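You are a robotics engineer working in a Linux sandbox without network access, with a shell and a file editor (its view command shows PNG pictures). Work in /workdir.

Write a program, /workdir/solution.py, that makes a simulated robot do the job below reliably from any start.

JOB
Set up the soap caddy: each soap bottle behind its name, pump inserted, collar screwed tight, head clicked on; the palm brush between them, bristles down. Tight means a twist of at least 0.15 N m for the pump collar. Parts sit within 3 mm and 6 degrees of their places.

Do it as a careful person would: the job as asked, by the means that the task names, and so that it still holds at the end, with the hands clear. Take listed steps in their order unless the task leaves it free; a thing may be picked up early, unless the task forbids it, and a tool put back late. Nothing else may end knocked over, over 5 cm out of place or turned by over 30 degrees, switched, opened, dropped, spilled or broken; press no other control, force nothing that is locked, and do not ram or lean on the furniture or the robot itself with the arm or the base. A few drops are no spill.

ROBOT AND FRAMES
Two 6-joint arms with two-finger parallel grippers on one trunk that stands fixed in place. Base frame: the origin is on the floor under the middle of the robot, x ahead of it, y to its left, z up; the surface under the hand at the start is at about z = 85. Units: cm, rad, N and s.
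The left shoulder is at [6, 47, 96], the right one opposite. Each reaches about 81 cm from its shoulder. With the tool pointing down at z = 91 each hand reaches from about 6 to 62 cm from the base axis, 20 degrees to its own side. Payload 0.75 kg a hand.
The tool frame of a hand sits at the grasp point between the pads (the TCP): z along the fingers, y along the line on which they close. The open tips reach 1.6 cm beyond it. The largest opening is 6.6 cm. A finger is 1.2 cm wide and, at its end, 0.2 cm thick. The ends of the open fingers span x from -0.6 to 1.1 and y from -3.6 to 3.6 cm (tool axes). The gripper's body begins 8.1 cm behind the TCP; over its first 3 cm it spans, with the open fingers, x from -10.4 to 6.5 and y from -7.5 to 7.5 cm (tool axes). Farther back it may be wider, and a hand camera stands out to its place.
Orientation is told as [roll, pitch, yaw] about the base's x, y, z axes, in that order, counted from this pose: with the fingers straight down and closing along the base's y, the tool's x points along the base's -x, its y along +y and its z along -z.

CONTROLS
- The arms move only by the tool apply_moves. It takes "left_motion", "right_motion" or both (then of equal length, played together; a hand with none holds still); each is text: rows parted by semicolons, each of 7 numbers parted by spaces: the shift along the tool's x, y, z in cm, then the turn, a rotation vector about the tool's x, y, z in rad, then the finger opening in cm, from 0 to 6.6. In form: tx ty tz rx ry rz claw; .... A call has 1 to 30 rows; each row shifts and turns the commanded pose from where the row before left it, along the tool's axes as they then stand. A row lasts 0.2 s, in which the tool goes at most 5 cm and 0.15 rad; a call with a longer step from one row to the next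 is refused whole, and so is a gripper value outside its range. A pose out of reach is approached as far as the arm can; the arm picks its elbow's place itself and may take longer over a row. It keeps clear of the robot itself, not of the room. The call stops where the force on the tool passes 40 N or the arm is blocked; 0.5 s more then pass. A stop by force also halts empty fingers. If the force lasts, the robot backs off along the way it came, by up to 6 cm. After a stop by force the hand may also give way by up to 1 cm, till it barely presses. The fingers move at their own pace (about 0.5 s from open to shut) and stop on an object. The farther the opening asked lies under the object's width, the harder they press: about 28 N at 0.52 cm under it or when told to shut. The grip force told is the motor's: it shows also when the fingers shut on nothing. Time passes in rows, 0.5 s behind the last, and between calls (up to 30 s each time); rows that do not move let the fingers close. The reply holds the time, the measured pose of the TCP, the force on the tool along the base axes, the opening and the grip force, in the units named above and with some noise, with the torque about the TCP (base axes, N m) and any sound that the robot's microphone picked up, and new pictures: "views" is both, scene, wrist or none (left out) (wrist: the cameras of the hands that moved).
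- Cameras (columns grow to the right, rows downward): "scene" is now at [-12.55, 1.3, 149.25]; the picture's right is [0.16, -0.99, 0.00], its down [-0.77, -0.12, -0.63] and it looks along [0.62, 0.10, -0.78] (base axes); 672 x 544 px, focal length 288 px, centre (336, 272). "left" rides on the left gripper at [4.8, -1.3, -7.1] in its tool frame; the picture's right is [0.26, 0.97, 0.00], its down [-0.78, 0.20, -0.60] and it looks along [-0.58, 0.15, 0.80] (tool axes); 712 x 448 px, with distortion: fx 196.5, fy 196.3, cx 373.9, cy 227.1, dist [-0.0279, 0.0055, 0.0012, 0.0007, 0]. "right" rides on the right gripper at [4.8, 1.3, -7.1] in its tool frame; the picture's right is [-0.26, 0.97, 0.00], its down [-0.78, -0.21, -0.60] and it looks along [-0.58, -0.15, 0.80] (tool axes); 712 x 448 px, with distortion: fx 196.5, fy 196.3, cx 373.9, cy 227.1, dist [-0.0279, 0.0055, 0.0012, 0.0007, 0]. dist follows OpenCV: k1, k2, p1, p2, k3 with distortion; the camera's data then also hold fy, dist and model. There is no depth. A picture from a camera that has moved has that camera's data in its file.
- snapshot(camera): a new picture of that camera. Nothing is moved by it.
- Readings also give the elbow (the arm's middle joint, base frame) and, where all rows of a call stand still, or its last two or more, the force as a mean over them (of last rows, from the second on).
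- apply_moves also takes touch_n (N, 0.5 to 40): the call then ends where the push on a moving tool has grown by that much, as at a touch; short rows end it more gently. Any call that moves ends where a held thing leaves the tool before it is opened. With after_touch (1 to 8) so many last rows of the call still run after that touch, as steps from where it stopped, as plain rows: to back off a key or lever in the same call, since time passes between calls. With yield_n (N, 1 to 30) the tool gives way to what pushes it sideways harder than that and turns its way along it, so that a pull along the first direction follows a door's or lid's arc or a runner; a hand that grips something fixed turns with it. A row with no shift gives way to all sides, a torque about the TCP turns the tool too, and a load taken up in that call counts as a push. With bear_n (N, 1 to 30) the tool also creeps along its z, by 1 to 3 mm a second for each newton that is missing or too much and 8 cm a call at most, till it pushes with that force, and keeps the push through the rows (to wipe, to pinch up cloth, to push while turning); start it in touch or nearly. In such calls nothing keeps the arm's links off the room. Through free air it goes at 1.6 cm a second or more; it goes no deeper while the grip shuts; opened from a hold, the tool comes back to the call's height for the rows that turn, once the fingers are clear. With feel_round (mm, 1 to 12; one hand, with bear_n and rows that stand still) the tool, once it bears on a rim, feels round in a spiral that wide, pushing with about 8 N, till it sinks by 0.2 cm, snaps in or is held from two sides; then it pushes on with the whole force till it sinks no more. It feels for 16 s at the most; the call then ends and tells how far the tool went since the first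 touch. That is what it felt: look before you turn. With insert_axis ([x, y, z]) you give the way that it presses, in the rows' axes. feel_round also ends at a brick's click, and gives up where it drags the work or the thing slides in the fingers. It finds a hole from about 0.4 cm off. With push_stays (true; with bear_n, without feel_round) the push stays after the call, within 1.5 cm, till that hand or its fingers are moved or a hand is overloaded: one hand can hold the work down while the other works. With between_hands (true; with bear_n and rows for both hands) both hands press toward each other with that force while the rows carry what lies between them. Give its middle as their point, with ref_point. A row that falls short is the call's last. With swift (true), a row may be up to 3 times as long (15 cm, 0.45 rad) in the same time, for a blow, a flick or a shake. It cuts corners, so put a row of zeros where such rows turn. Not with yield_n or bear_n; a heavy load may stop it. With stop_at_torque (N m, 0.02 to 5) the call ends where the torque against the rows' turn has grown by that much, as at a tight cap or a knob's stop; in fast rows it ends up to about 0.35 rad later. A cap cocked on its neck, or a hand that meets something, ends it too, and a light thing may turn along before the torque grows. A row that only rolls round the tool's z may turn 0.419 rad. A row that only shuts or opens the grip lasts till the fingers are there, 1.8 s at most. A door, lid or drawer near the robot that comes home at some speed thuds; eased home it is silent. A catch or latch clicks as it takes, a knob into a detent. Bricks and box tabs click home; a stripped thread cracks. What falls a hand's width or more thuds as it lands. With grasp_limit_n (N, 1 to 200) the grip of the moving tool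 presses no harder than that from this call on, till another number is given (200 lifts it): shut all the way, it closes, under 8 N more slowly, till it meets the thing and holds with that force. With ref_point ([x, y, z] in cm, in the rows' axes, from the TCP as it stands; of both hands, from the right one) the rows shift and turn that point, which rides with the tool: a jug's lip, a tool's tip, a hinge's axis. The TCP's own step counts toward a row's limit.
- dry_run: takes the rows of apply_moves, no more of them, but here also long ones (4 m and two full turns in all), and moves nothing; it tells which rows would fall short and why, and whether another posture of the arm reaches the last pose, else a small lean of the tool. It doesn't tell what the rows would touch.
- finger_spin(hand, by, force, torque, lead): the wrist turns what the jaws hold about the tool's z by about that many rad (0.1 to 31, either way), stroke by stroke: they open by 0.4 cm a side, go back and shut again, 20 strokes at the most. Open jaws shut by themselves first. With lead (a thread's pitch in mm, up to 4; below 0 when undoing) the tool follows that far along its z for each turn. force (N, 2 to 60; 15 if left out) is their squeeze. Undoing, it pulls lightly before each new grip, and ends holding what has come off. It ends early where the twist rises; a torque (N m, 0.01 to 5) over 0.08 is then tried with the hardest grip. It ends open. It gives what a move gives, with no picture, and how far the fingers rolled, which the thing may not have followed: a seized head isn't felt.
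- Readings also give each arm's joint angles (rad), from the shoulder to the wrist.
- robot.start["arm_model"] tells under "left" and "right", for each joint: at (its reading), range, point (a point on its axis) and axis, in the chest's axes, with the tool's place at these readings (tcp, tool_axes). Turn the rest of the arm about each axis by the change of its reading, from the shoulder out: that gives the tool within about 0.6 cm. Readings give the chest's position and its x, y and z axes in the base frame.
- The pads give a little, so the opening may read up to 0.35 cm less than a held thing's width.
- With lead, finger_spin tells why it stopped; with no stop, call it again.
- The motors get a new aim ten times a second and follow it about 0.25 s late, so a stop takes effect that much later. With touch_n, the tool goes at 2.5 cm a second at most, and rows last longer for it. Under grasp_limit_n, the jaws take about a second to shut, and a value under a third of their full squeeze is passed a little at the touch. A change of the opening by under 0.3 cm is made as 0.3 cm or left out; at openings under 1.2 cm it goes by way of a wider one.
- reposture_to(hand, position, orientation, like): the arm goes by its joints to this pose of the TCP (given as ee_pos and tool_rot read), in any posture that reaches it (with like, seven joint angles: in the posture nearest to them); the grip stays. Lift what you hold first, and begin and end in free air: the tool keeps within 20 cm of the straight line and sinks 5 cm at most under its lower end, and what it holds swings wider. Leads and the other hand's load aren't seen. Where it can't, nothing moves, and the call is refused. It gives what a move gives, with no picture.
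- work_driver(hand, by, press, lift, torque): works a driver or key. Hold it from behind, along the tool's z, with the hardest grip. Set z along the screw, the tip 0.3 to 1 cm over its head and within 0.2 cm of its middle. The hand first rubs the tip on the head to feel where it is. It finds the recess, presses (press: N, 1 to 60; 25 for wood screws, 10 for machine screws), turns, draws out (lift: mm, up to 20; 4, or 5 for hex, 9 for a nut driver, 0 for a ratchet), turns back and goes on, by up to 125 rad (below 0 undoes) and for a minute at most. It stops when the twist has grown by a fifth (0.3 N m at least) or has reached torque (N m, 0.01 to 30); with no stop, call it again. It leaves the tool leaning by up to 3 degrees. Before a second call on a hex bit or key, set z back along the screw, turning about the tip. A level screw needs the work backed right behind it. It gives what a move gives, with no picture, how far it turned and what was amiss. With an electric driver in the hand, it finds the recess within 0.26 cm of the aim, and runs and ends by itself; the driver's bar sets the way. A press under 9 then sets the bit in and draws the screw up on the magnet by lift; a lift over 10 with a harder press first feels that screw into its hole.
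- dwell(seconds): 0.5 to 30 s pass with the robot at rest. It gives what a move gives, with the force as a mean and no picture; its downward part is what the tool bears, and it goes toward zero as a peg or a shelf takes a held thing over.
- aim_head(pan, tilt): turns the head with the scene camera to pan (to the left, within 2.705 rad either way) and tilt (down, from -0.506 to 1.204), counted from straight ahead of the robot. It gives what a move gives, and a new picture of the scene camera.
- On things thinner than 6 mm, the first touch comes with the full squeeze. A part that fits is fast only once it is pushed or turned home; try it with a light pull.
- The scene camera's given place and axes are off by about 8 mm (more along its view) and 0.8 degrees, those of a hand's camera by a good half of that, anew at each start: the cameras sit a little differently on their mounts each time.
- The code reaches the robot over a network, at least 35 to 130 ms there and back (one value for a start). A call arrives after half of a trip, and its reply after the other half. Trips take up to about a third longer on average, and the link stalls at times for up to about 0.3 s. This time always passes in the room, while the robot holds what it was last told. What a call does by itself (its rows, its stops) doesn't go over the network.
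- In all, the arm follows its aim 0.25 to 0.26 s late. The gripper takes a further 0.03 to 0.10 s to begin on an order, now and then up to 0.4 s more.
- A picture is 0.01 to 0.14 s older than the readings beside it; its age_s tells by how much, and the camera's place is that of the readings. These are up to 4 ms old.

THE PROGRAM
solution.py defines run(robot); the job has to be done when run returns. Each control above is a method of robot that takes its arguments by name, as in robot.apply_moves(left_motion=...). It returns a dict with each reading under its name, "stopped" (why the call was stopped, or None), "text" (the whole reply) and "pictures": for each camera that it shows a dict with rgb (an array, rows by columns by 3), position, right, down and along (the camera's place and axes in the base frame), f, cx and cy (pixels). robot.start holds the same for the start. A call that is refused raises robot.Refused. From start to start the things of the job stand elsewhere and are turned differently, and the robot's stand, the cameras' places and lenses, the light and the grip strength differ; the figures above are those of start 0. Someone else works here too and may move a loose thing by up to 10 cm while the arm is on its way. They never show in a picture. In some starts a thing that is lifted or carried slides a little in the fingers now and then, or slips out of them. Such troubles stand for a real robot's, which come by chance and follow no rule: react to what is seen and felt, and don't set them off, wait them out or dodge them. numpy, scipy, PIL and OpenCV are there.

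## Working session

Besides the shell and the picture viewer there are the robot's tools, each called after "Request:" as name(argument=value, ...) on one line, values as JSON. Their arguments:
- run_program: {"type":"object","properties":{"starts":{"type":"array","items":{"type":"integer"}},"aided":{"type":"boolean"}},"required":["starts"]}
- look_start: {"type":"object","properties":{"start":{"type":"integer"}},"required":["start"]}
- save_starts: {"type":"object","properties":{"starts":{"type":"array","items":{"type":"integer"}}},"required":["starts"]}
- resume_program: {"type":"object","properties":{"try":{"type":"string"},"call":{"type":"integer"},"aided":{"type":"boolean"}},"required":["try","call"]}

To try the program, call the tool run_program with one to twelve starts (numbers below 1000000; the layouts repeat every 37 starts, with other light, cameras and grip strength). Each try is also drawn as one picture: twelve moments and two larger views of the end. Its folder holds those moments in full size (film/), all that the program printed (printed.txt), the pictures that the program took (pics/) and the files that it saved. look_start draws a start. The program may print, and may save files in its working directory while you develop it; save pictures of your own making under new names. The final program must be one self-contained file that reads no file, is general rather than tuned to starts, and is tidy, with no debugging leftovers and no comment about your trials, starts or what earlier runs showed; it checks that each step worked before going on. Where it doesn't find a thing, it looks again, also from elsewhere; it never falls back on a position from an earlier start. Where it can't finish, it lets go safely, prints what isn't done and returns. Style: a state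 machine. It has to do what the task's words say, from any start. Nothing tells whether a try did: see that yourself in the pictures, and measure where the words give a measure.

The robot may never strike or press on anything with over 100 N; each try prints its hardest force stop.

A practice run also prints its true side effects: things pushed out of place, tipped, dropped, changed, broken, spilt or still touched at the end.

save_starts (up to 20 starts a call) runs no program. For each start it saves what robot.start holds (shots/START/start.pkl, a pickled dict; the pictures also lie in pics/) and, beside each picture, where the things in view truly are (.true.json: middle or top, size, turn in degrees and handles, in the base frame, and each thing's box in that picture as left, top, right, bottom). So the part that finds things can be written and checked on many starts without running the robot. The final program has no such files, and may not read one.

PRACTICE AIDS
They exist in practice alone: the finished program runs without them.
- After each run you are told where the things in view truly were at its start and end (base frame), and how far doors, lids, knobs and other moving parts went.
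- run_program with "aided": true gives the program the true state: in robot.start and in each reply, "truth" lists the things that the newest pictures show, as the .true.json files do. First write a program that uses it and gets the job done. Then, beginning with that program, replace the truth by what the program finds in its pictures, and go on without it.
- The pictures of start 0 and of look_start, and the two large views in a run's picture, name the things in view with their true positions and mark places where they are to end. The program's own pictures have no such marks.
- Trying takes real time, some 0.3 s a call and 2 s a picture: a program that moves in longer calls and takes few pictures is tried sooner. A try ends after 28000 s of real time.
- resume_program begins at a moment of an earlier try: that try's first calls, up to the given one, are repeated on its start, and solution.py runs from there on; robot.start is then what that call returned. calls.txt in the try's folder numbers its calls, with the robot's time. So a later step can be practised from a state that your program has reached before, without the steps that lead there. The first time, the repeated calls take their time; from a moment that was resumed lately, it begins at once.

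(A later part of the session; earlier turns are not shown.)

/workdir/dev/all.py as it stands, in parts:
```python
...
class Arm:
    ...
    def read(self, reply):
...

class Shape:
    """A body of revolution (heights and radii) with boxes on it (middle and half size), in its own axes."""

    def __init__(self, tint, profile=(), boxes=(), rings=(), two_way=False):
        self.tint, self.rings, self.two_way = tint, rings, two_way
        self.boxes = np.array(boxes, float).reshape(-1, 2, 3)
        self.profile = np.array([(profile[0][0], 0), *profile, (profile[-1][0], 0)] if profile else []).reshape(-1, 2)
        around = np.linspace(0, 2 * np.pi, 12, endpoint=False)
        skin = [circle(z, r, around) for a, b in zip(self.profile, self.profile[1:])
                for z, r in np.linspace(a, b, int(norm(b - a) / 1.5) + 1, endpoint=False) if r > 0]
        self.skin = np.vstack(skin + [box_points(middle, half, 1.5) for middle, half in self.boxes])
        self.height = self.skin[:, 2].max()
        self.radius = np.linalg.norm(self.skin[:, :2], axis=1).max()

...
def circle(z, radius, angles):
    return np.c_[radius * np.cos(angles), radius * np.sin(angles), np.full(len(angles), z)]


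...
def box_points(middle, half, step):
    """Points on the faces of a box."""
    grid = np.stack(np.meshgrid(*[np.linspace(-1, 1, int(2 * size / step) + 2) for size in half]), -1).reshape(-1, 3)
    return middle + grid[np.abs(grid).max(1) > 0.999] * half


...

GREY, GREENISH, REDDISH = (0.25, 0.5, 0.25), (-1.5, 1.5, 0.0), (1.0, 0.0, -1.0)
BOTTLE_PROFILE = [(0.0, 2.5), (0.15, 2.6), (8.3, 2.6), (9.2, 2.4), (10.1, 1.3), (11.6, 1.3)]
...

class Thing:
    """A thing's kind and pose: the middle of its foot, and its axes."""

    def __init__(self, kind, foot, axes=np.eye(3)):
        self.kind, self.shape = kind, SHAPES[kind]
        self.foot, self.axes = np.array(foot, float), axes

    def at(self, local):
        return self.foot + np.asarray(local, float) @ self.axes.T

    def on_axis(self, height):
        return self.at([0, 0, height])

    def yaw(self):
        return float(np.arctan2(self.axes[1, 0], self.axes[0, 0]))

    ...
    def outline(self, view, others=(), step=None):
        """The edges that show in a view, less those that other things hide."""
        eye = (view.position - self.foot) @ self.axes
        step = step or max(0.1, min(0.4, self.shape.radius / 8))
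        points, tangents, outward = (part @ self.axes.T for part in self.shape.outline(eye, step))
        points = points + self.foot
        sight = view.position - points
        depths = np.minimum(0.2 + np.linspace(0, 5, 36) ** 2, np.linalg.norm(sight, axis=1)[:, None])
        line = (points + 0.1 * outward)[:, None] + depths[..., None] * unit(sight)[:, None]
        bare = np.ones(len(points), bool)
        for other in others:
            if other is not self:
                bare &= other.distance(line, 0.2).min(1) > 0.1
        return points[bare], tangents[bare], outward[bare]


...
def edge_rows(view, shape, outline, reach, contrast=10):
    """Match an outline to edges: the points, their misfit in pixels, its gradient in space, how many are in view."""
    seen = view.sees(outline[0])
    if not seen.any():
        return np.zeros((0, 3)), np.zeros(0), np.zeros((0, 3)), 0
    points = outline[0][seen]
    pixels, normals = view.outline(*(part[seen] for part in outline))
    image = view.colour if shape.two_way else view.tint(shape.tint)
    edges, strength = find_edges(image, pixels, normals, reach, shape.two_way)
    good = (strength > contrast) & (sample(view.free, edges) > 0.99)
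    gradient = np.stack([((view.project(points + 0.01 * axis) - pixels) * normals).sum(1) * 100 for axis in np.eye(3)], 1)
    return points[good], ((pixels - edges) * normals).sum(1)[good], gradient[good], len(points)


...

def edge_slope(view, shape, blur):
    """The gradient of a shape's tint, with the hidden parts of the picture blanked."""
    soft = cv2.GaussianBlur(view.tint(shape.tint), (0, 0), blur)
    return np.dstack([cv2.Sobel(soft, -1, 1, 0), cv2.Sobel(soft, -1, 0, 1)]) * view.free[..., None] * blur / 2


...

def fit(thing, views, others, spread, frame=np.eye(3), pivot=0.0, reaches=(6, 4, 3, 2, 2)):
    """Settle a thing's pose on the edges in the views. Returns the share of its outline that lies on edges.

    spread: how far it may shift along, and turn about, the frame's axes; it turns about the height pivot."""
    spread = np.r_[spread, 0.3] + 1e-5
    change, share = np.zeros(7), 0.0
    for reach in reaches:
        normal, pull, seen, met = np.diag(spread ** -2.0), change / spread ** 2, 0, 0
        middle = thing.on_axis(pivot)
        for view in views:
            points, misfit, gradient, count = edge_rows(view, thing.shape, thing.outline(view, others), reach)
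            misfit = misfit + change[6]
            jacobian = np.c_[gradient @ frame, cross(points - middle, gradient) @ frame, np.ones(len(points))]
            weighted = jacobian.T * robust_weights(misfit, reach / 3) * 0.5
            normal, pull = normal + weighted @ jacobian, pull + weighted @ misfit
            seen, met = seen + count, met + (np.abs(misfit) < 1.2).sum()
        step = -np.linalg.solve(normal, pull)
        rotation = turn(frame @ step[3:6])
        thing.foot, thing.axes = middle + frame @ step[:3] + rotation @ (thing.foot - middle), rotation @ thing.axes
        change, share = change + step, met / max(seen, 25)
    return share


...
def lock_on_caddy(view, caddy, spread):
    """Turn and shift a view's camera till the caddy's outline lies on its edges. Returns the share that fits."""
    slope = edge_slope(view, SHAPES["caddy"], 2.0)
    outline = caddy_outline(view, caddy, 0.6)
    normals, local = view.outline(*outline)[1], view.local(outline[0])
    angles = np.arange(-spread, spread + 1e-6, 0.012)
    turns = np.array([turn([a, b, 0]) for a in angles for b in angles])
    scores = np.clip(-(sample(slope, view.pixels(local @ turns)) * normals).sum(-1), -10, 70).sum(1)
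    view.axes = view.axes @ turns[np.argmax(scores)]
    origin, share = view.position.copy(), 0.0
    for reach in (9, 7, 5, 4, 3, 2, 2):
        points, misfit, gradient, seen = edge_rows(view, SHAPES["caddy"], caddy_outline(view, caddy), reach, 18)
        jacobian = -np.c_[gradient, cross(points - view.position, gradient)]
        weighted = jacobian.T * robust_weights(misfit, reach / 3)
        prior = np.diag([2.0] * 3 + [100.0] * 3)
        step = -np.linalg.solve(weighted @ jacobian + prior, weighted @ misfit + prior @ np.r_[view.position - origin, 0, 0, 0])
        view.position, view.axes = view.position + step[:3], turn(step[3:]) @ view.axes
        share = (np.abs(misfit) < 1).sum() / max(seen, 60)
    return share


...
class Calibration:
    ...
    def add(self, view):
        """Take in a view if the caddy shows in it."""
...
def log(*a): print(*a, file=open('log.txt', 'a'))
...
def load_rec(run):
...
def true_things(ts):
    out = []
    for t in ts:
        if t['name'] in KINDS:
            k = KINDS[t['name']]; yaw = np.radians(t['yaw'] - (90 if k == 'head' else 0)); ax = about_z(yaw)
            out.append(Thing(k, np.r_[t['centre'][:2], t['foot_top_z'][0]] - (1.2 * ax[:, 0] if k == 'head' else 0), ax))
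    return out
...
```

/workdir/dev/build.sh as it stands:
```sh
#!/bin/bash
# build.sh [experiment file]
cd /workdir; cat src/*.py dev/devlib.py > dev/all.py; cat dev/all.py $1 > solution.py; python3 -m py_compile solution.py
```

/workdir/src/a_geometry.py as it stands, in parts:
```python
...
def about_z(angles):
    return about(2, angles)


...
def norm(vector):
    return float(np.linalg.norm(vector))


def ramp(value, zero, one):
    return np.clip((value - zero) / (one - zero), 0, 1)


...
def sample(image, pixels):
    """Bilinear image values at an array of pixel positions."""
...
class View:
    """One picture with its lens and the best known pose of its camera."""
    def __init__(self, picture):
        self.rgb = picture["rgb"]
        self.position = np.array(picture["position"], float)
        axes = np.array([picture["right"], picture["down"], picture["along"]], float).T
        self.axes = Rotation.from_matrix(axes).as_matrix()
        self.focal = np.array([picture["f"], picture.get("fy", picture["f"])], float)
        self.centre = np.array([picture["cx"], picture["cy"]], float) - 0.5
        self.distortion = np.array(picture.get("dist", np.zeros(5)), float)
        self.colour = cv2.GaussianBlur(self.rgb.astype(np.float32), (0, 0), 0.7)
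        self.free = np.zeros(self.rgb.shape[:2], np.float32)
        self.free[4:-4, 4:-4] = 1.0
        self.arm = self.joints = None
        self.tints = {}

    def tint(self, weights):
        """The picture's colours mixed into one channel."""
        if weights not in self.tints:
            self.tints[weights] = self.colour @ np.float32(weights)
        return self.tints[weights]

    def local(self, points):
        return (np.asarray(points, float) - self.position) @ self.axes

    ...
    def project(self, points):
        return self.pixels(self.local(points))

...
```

```bash
cd /workdir; python3 - <<'E'
s=open('src/a_geometry.py').read()
a=s.index('    def tint(self'); b=s.index('    def local(self')
s=s[:a]+'''    def tint(self, colour):
        """The picture mixed into the one channel in which a colour stands out."""
        return self.kept(colour.mix, lambda: self.colour @ np.float32(colour.mix))

    def likeness(self, colour):
        """How much each pixel looks like a colour, from 0 to 1."""
        def work_out():
            red, green, blue = np.moveaxis(np.log(self.colour + 4), -1, 0)
            like = ramp(self.colour.max(-1), *colour.bright)
            for ratio, (least, most) in ((red - green, colour.red), (blue - green, colour.blue)):
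                like *= ramp(np.maximum(least - ratio, ratio - most), 0.1, 0.0)
            return like
        return self.kept(colour, work_out)

    def kept(self, key, work_out):
        if key not in self.channels:
            self.channels[key] = work_out()
        return self.channels[key]

'''+s[b:]
s=s.replace("self.tints = {}","self.channels = {}")
open('src/a_geometry.py','w').write(s)

s=open('src/c_things.py').read()
s=s.replace('''class Shape:
''','''class Colour(NamedTuple):
    """Log ratios of red and of blue to green, the brightness at which it starts, and a telling channel mix."""
    red: tuple
    blue: tuple
    bright: tuple
    mix: tuple = (0.25, 0.5, 0.25)


WHITE = Colour((-0.1, 0.16), (-0.24, 0.08), (85, 130))
CHROME = Colour((-0.25, 0.3), (-0.4, 0.2), (65, 115))
GREEN = Colour((-1.5, -0.35), (-0.75, -0.25), (30, 50), (-1.5, 1.5, 0.0))
ORANGE = Colour((0.36, 0.8), (-2.0, -0.68), (50, 80), (1.0, 0.0, -1.0))
WOOD = Colour((0.16, 0.36), (-0.58, -0.28), (55, 90), (1.0, 0.0, -1.0))


class Shape:
''')
s=s.replace('''    def __init__(self, tint, profile=(), boxes=(), rings=(), two_way=False):
        self.tint, self.rings, self.two_way = tint, rings, two_way''','''    def __init__(self, colour, profile=(), boxes=(), rings=(), two_way=False):
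        self.colour, self.rings, self.two_way = colour, rings, two_way''')
a=s.index('GREY, GREENISH'); b=s.index('class Thing:')
s=s[:a]+'''BOTTLE_PROFILE = [(0.0, 2.5), (0.15, 2.6), (8.3, 2.6), (9.25, 2.45), (10.1, 1.3), (11.48, 1.3), (11.58, 1.2)]
SHAPES = {
    "caddy": Shape(WHITE, boxes=[[(0, 0, 1.55), (10.98, 3.49, 1.39)]]),
    "stand": Shape(WHITE, boxes=[[(0, 0, 0.25), (5.5, 3.0, 0.25)], [(0, 0, 9.1), (5.4, 1.8, 0.3)],
                                 [(5.2, 0, 4.6), (0.2, 1.8, 4.2)], [(-5.2, 0, 4.6), (0.2, 1.8, 4.2)]]),
    "dish bottle": Shape(GREEN, BOTTLE_PROFILE),
    "hand bottle": Shape(ORANGE, BOTTLE_PROFILE),
    "brush": Shape(WOOD, [(0.0, 2.15), (3.0, 2.22), (4.1, 1.2), (4.6, 1.2), (5.9, 1.65), (6.7, 1.6), (7.35, 1.0)]),
    "collar": Shape(CHROME, [(0.0, 1.7), (1.8, 1.7)], rings=[(1.8, 1.68, 1), (1.8, 0.58, -1)]),
    "head": Shape(WHITE, [(0.0, 1.19), (2.0, 1.19), (2.19, 1.0)], [[(2.28, 0, 1.7), (1.3, 0.38, 0.32)]], two_way=True),
    "insert": Shape(WHITE, [(0.0, 0.31), (4.7, 0.31), (5.7, 0.75), (8.5, 0.75), (8.5, 1.25), (8.8, 1.25),
                            (8.8, 0.55), (12.0, 0.55), (12.1, 0.46)], two_way=True),
}


'''+s[b:]
s=s.replace("np.linspace(0, 5, 36) ** 2","np.linspace(0, 5, 56) ** 2")
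s=s.replace("view.tint(shape.tint)\n    edges","view.tint(shape.colour)\n    edges")
a=s.index('def edge_slope'); b=s.index('def fit(')
s=s[:a]+'''def slope_of(image, blur):
    """The gradient of a blurred image, scaled so that it gives the height of a step."""
    soft = cv2.GaussianBlur(image, (0, 0), blur)
    return np.dstack([cv2.Sobel(soft, -1, 1, 0), cv2.Sobel(soft, -1, 0, 1)]) * np.float32(0.31 * np.hypot(blur, 0.9))


def search(view, trials, low, high, known=()):
    """Shift trial poses of a thing over a level range. Returns scored poses, best first, that don't overlap."""
    shape = trials[0].shape
    middle = trials[0].foot + np.r_[np.add(low, high) / 2, 0]
    pixel = norm(middle - view.position) / view.focal[0]
    step = max(min(0.4, np.subtract(high, low).max() / 30), shape.radius / 12, 1.3 * pixel)
    shifts = np.array(list(product(np.arange(low[0], high[0] + step, step), np.arange(low[1], high[1] + step, step), [0])))
    free = view.free.copy()
    for thing in known:
        free[thing.cover(view)] = 0
    like = view.likeness(shape.colour)
    slope, body = slope_of(like, max(0.7, 0.5 * step / pixel)) * free[..., None], like * free
    found = []
    for trial in trials:
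        points, _, outward = trial.moved(middle - trial.foot).outline(view)
        core = (points - 0.3 * outward + trial.foot - middle)[::max(1, len(points) // 14)]
        fill = sample(body, view.project(core + shifts[:, None])).mean(1)
        hopeful, fill = shifts[fill > 0.25], fill[fill > 0.25]
        tiles = np.round(hopeful / (pixel * view.focal[0] / 6)) @ [1000, 1, 0]
        for tile in np.unique(tiles):
            group = hopeful[tiles == tile]
            outline = trial.moved(group.mean(0)).outline(view, step=max(2.5 * pixel, shape.radius / 10))
            falls = -(sample(slope, view.project(outline[0] + (group - group.mean(0))[:, None])) * view.outline(*outline)[1]).sum(-1)
            scores = 0.7 * np.clip(falls, -0.5, 0.9).mean(1) + 0.3 * fill[tiles == tile]
            found += [(scores[k], trial.moved(group[k])) for k in np.argsort(-scores)[:25]]
    best = []
    for score, thing in sorted(found, key=lambda entry: -entry[0]):
        if all(norm(thing.middle() - other.middle()) > 3.0 for _, other in best) and len(best) < 6:
            best.append((score, thing))
    return best


'''+s[b:]
s=s.replace('''    def yaw(self):''','''    def middle(self):
        return self.on_axis(self.shape.height / 2)

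    def moved(self, shift):
        return Thing(self.kind, self.foot + shift, self.axes)

    def cover(self, view):
        """Mask of the pixels that the thing takes up in a view."""
        return np.any([view.cover(self.at(piece), 2) for piece in self.shape.pieces], 0)

    def yaw(self):''')
a=s.index('        around = np.linspace(0, 2 * np.pi, 12'); b=s.index('        self.height =')
s=s[:a]+'''        around = np.linspace(0, 2 * np.pi, 12, endpoint=False)
        self.pieces = [np.vstack([circle(z, r, around) for z, r in np.linspace(a, b, int(norm(b - a) / 1.5) + 2)])
                       for a, b in zip(self.profile, self.profile[1:]) if b[0] > a[0]]
        self.pieces += [box_points(middle, half, 1.5) for middle, half in self.boxes]
        self.skin = np.unique(np.vstack(self.pieces).round(3), axis=0)
'''+s[b:]
open('src/c_things.py','w').write(s)
s=open('src/d_calib.py').read()
s=s.replace('slope = edge_slope(view, SHAPES["caddy"], 2.0)','slope = slope_of(view.tint(WHITE), 2.0) * view.free[..., None]').replace("-10, 70","-10, 60")
open('src/d_calib.py','w').write(s)
E
cd dev; bash build.sh; cat > t21.py <<'E'
from all import *
import json,sys
from multiprocessing import Pool
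COUNT={'caddy':1,'stand':1,'dish bottle':1,'hand bottle':1,'brush':1,'collar':2,'head':2}
TURNS={'caddy':np.radians(np.arange(-140,-39,5)),'stand':np.radians(np.arange(0,180,10)),'head':np.radians(np.arange(0,360,24))}
def one(k):
    st=pickle.load(open(f'../shots/{k}/start.pkl','rb')); v=View(st['pictures']['scene'])
    W=true_things(json.load(open(f'../shots/{k}/pics/000_scene.true.json'))['things']); known=[]; out=[]
    for kind,n in COUNT.items():
        t0=time.time(); f=search(v,[Thing(kind,[0,0,85],about_z(a)) for a in TURNS.get(kind,[0])],(27,-45),(76,62),known); dt=time.time()-t0
        T=[w for w in W if w.kind==kind]; d=lambda t:min([norm(t.foot-w.foot) for w in T]+[99])
        good=[(s,t) for s,t in f if d(t)<3.5][:len(T)]; bad=[(s,t) for s,t in f if d(t)>=3.5]
        out.append((kind,k,[s for s,t in good]+[0]*(len(T)-len(good)),bad[0][0] if bad else 0,bad[0][1].foot[:2].round() if bad else 0,dt))
        known+=[t for s,t in f[:n] if s>.3]
        if kind=='stand' and f: known+=[Thing('insert',f[0][1].at([x,0,.9])) for x in(-2.8,2.8)]
    return out
if __name__=='__main__':
    R=sum(Pool(2).map(one,range(37)),[])
    for kind in COUNT:
        r=[x for x in R if x[0]==kind]; g=np.array(sum([x[2] for x in r],[])); b=np.array([x[3] for x in r])
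        print(kind,'true',np.percentile(g,[0,10,50,100]).round(2),'false',np.percentile(b,[50,90,100]).round(2),'t %.1f'%np.mean([x[5] for x in r]))
        for x in r:
            if x[2] and min(x[2])<x[3]+.03: print('   ',x[1],np.round(x[2],2),round(float(x[3]),2),x[4])
E
export OMP_NUM_THREADS=1; time python3 t21.py
```

```text
caddy true [0.51 0.64 0.79 0.91] false [0.58 0.62 0.68] t 0.8
    14 [0.65] 0.63 [57. -5.]
    26 [0.51] 0.48 [49. -7.]
    28 [0.6] 0.59 [30. 11.]
stand true [0.   0.39 0.67 0.84] false [0.39 0.45 0.76] t 1.7
    6 [0] 0.46 [ 42. -42.]
    16 [0.36] 0.39 [ 42. -44.]
    17 [0.47] 0.45 [ 32. -33.]
    18 [0] 0.32 [27. 62.]
    29 [0.23] 0.26 [ 76. -17.]
dish bottle true [0.3  0.62 0.73 0.9 ] false [0.37 0.45 0.49] t 0.1
    14 [0.3] 0.37 [74. 62.]
hand bottle true [0.   0.08 0.54 0.79] false [0.27 0.4  0.45] t 0.1
    0 [0] 0.21 [48. 25.]
    13 [0] 0.0 0
    14 [0] 0.0 0
    28 [0] 0.0 0
brush true [0.   0.25 0.65 0.83] false [0.24 0.35 0.59] t 0.1
    0 [0] 0.14 [52. 25.]
    2 [0.34] 0.59 [ 54. -27.]
    7 [0.3] 0.34 [52. 31.]
    12 [0.21] 0.36 [ 49. -15.]
    19 [0.21] 0.23 [58. 29.]
collar true [0.   0.76 0.84 0.91] false [0.58 0.62 0.63] t 0.1
    0 [0.82 0.57] 0.63 [58. 51.]
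    17 [0.68 0.61] 0.63 [40.  5.]
    23 [0.86 0.  ] 0.57 [36.  5.]
head true [0.   0.71 0.84 0.92] false [0.62 0.76 0.79] t 1.0
    14 [0.89 0.77] 0.76 [53. 36.]
    16 [0.77 0.69] 0.79 [53. 24.]
    17 [0.81 0.  ] 0.73 [63. 45.]
    18 [0.82 0.77] 0.74 [50. -9.]
    21 [0.87 0.66] 0.65 [59. 55.]
    23 [0.82 0.  ] 0.53 [60. 42.]
    29 [0.88 0.7 ] 0.76 [ 49. -24.]
real	1m17.423s
user	2m8.867s
sys	0m11.283s
```

```bash
cd /workdir/dev; python3 - <<'E'
from all import *
r=load_rec('../runs/018_start1')
for n,name,kw,rep in r:
    if 'snap' in rep.get('text',''): print({k:v for k,v in rep.items() if k not in('pictures','truth','text') and 'right' not in k}); break
seen=set()
import glob
for run in glob.glob('../runs/*/rec.pkl'):
    for n,name,kw,rep in load_rec(run[:-8]):
        if rep.get('stopped') and rep['stopped'][:25] not in seen: seen.add(rep['stopped'][:25]); print(rep['stopped'])
E
sed -n '/^def run/,$p' ../runs/017_start1/solution.py; grep -v '^ ' ../runs/017_start1/log.txt | cut -c1-130 | head -24
```

```text
{'stopped': None, 'clock': 466.7, 'left_ee_pos': [42.63, 14.92, 101.9], 'left_tool_rot': [-0.044, -0.498, -0.459], 'left_wrist_force': [0.2, 1.7, 15.8], 'left_mean force': [-0.42, 1.6, 15.48], 'left_ft_torque': [0.14, 0.03, 0.03], 'left_finger_gap': 2.3, 'left_finger_force': 32.7, 'left_joint angles': [0.759, 0.131, 0.0, 1.627, -0.127, 0.899, 0.344], 'left_elbow': [13.09, 40.21, 125.02], "left joints allow a turn about the tool's z of": [3.316, -2.618], 'chest position': [-0.02, -0.0, 96.01], 'chest axes': [[1.0, 0.0, 0.0002], [0.0, 1.0, 0.0], [-0.0002, 0.0, 1.0]], 'head pan, tilt': [-0.075, 0.99], 'heard': 'snap'}
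stopped in row 7 (left hand): the force on the tool changed by as much as was asked; the commanded pose now lies on the row's line, as far along as the tool got
stopped in row 3 (left hand): the force on the tool changed by as much as was asked; the commanded pose now lies on the row's line, as far along as the tool got
stopped in row 22 (right hand): the force on the tool changed by as much as was asked; the commanded pose now lies on the row's line, as far along as the tool got
def run(robot):
    robot = Rec(robot)
    (L, R), caddy = load_state(robot, '/workdir/runs/009_start1/state.pkl')
    t = np.array([42.7, 14.9, 98.5])
    L.send(['0 0 -1.2 0 0 0 0'] * 2); L.grip(4.6); L.opening = 4.6
    L.follow(L.line(t + [0, 0, 5], L.pose()[1]))
    ax = leaning(-1.5, .5)
    L.follow(L.sweep(L.posture(t + [0, 0, 5], ax)))
    b = np.array([42.7, 14.9, 93.4]); bx = leaning(.55, 1.35); R.opening = 6.6
    go(R, b - 6 * bx[:, 2], bx, high=110); R.follow(R.line(b, bx), rest=1); R.settle(b, bx, .15, 2); state(R, 'at')
    R.grip(0); state(R, 'shut'); brief(robot, t, 'collar', 'dish soap', 'caddy')
    p = t + [0, 0, -.4]
    L.follow(L.line(p, ax), rest=1); L.settle(p, ax, .15, 2); L.grip(0); state(L, 'shut'); brief(robot, t, 'collar', 'dish soap', 'caddy')
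    L.look(); R.look()
    p = L.pose()[0]; v = ax.T @ UP * -.04
    for k in range(16):
        L.send([f'0 0 0 {v[0]} {v[1]} {v[2]} 0'] * 2 + ['0 0 0 0 0 0 0'] * 2); state(L, 'turn'); log('       R', R.reply and robot.last['right_ft_torque'], 'yaw', np.degrees(np.arctan2(*L.pose()[1][1::-1, 2])).round(1), [k for k in robot.last if 'sound' in k or 'hear' in k]); brief(robot, t, 'collar', 'dish soap')
[8] at         r [42.59 14.96 93.38] gap 6.59 gf 0.1 F [-1.  -3.1  1.2] T [-0.01, -0.02, 0.0]  
[9] shut       r [42.62 14.98 93.43] gap 4.94 gf 32.8 F [-2.26 -3.52  0.66] T [-0.02, -0.01, 0.04]  
[14] shut       l [42.71 14.79 98.2 ] gap 3.27 gf 32.6 F [ 3.04 -1.1   0.07] T [-0.12, -0.23, 0.15]  
[18] turn       l [42.56 14.91 98.34] gap 3.27 gf 32.9 F [-0.59 -0.11 -0.03] T [-0.07, -0.1, 0.42]  
[20] turn       l [42.53 14.92 98.43] gap 3.27 gf 33.0 F [-0.82  0.42 -3.97] T [0.1, 0.17, 0.46]  
[22] turn       l [42.48 14.89 98.45] gap 3.27 gf 33.0 F [-1.61  0.7  -2.63] T [0.02, -0.07, 0.56]  
[24] turn       l [42.43 14.8  98.45] gap 3.27 gf 32.8 F [-2.    1.   -3.55] T [0.0, -0.07, 0.43]  
[26] turn       l [42.36 14.73 98.5 ] gap 3.24 gf 32.7 F [-2.03  0.88 -3.2 ] T [-0.1, -0.07, 0.36]  
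[28] turn       l [42.29 14.65 98.5 ] gap 3.21 gf 32.6 F [-2.74  0.89 -3.15] T [-0.01, -0.06, 0.42]  
[30] turn       l [42.27 14.53 98.51] gap 3.19 gf 33.1 F [-3.92  0.12 -3.69] T [-0.01, 0.0, 0.38]  
[32] turn       l [42.19 14.46 98.58] gap 3.13 gf 32.5 F [-4.35  0.26 -3.78] T [-0.07, 0.09, 0.22]  
[34] turn       l [42.14 14.38 98.56] gap 3.05 gf 33.2 F [-5.07  0.06 -2.86] T [-0.1, -0.01, 0.3]  
[36] turn       l [42.05 14.33 98.58] gap 2.97 gf 33.3 F [-6.    0.64 -3.42] T [-0.1, 0.12, 0.29]  
[38] turn       l [41.96 14.27 98.58] gap 2.89 gf 33.6 F [-7.61  0.8  -2.71] T [0.0, 0.1, 0.29]  
[40] turn       l [41.98 14.22 98.61] gap 2.78 gf 33.2 F [-7.38  1.42 -2.59] T [0.04, 0.22, 0.26]  
[42] turn       l [41.99 14.19 98.63] gap 2.7 gf 33.2 F [-8.28  1.51 -2.87] T [-0.06, 0.07, 0.38]  
[44] turn       l [41.99 14.17 98.67] gap 2.62 gf 32.7 F [-7.91  1.9  -3.62] T [-0.03, 0.07, 0.38]  
[46] turn       l [42.01 14.18 98.72] gap 2.46 gf 33.2 F [-9.15  2.43 -2.18] T [-0.12, 0.04, 0.2]  
[48] turn       l [42.05 14.2  98.75] gap 2.32 gf 32.9 F [-9.02  2.86 -4.02] T [-0.22, 0.0, 0.29]  
```

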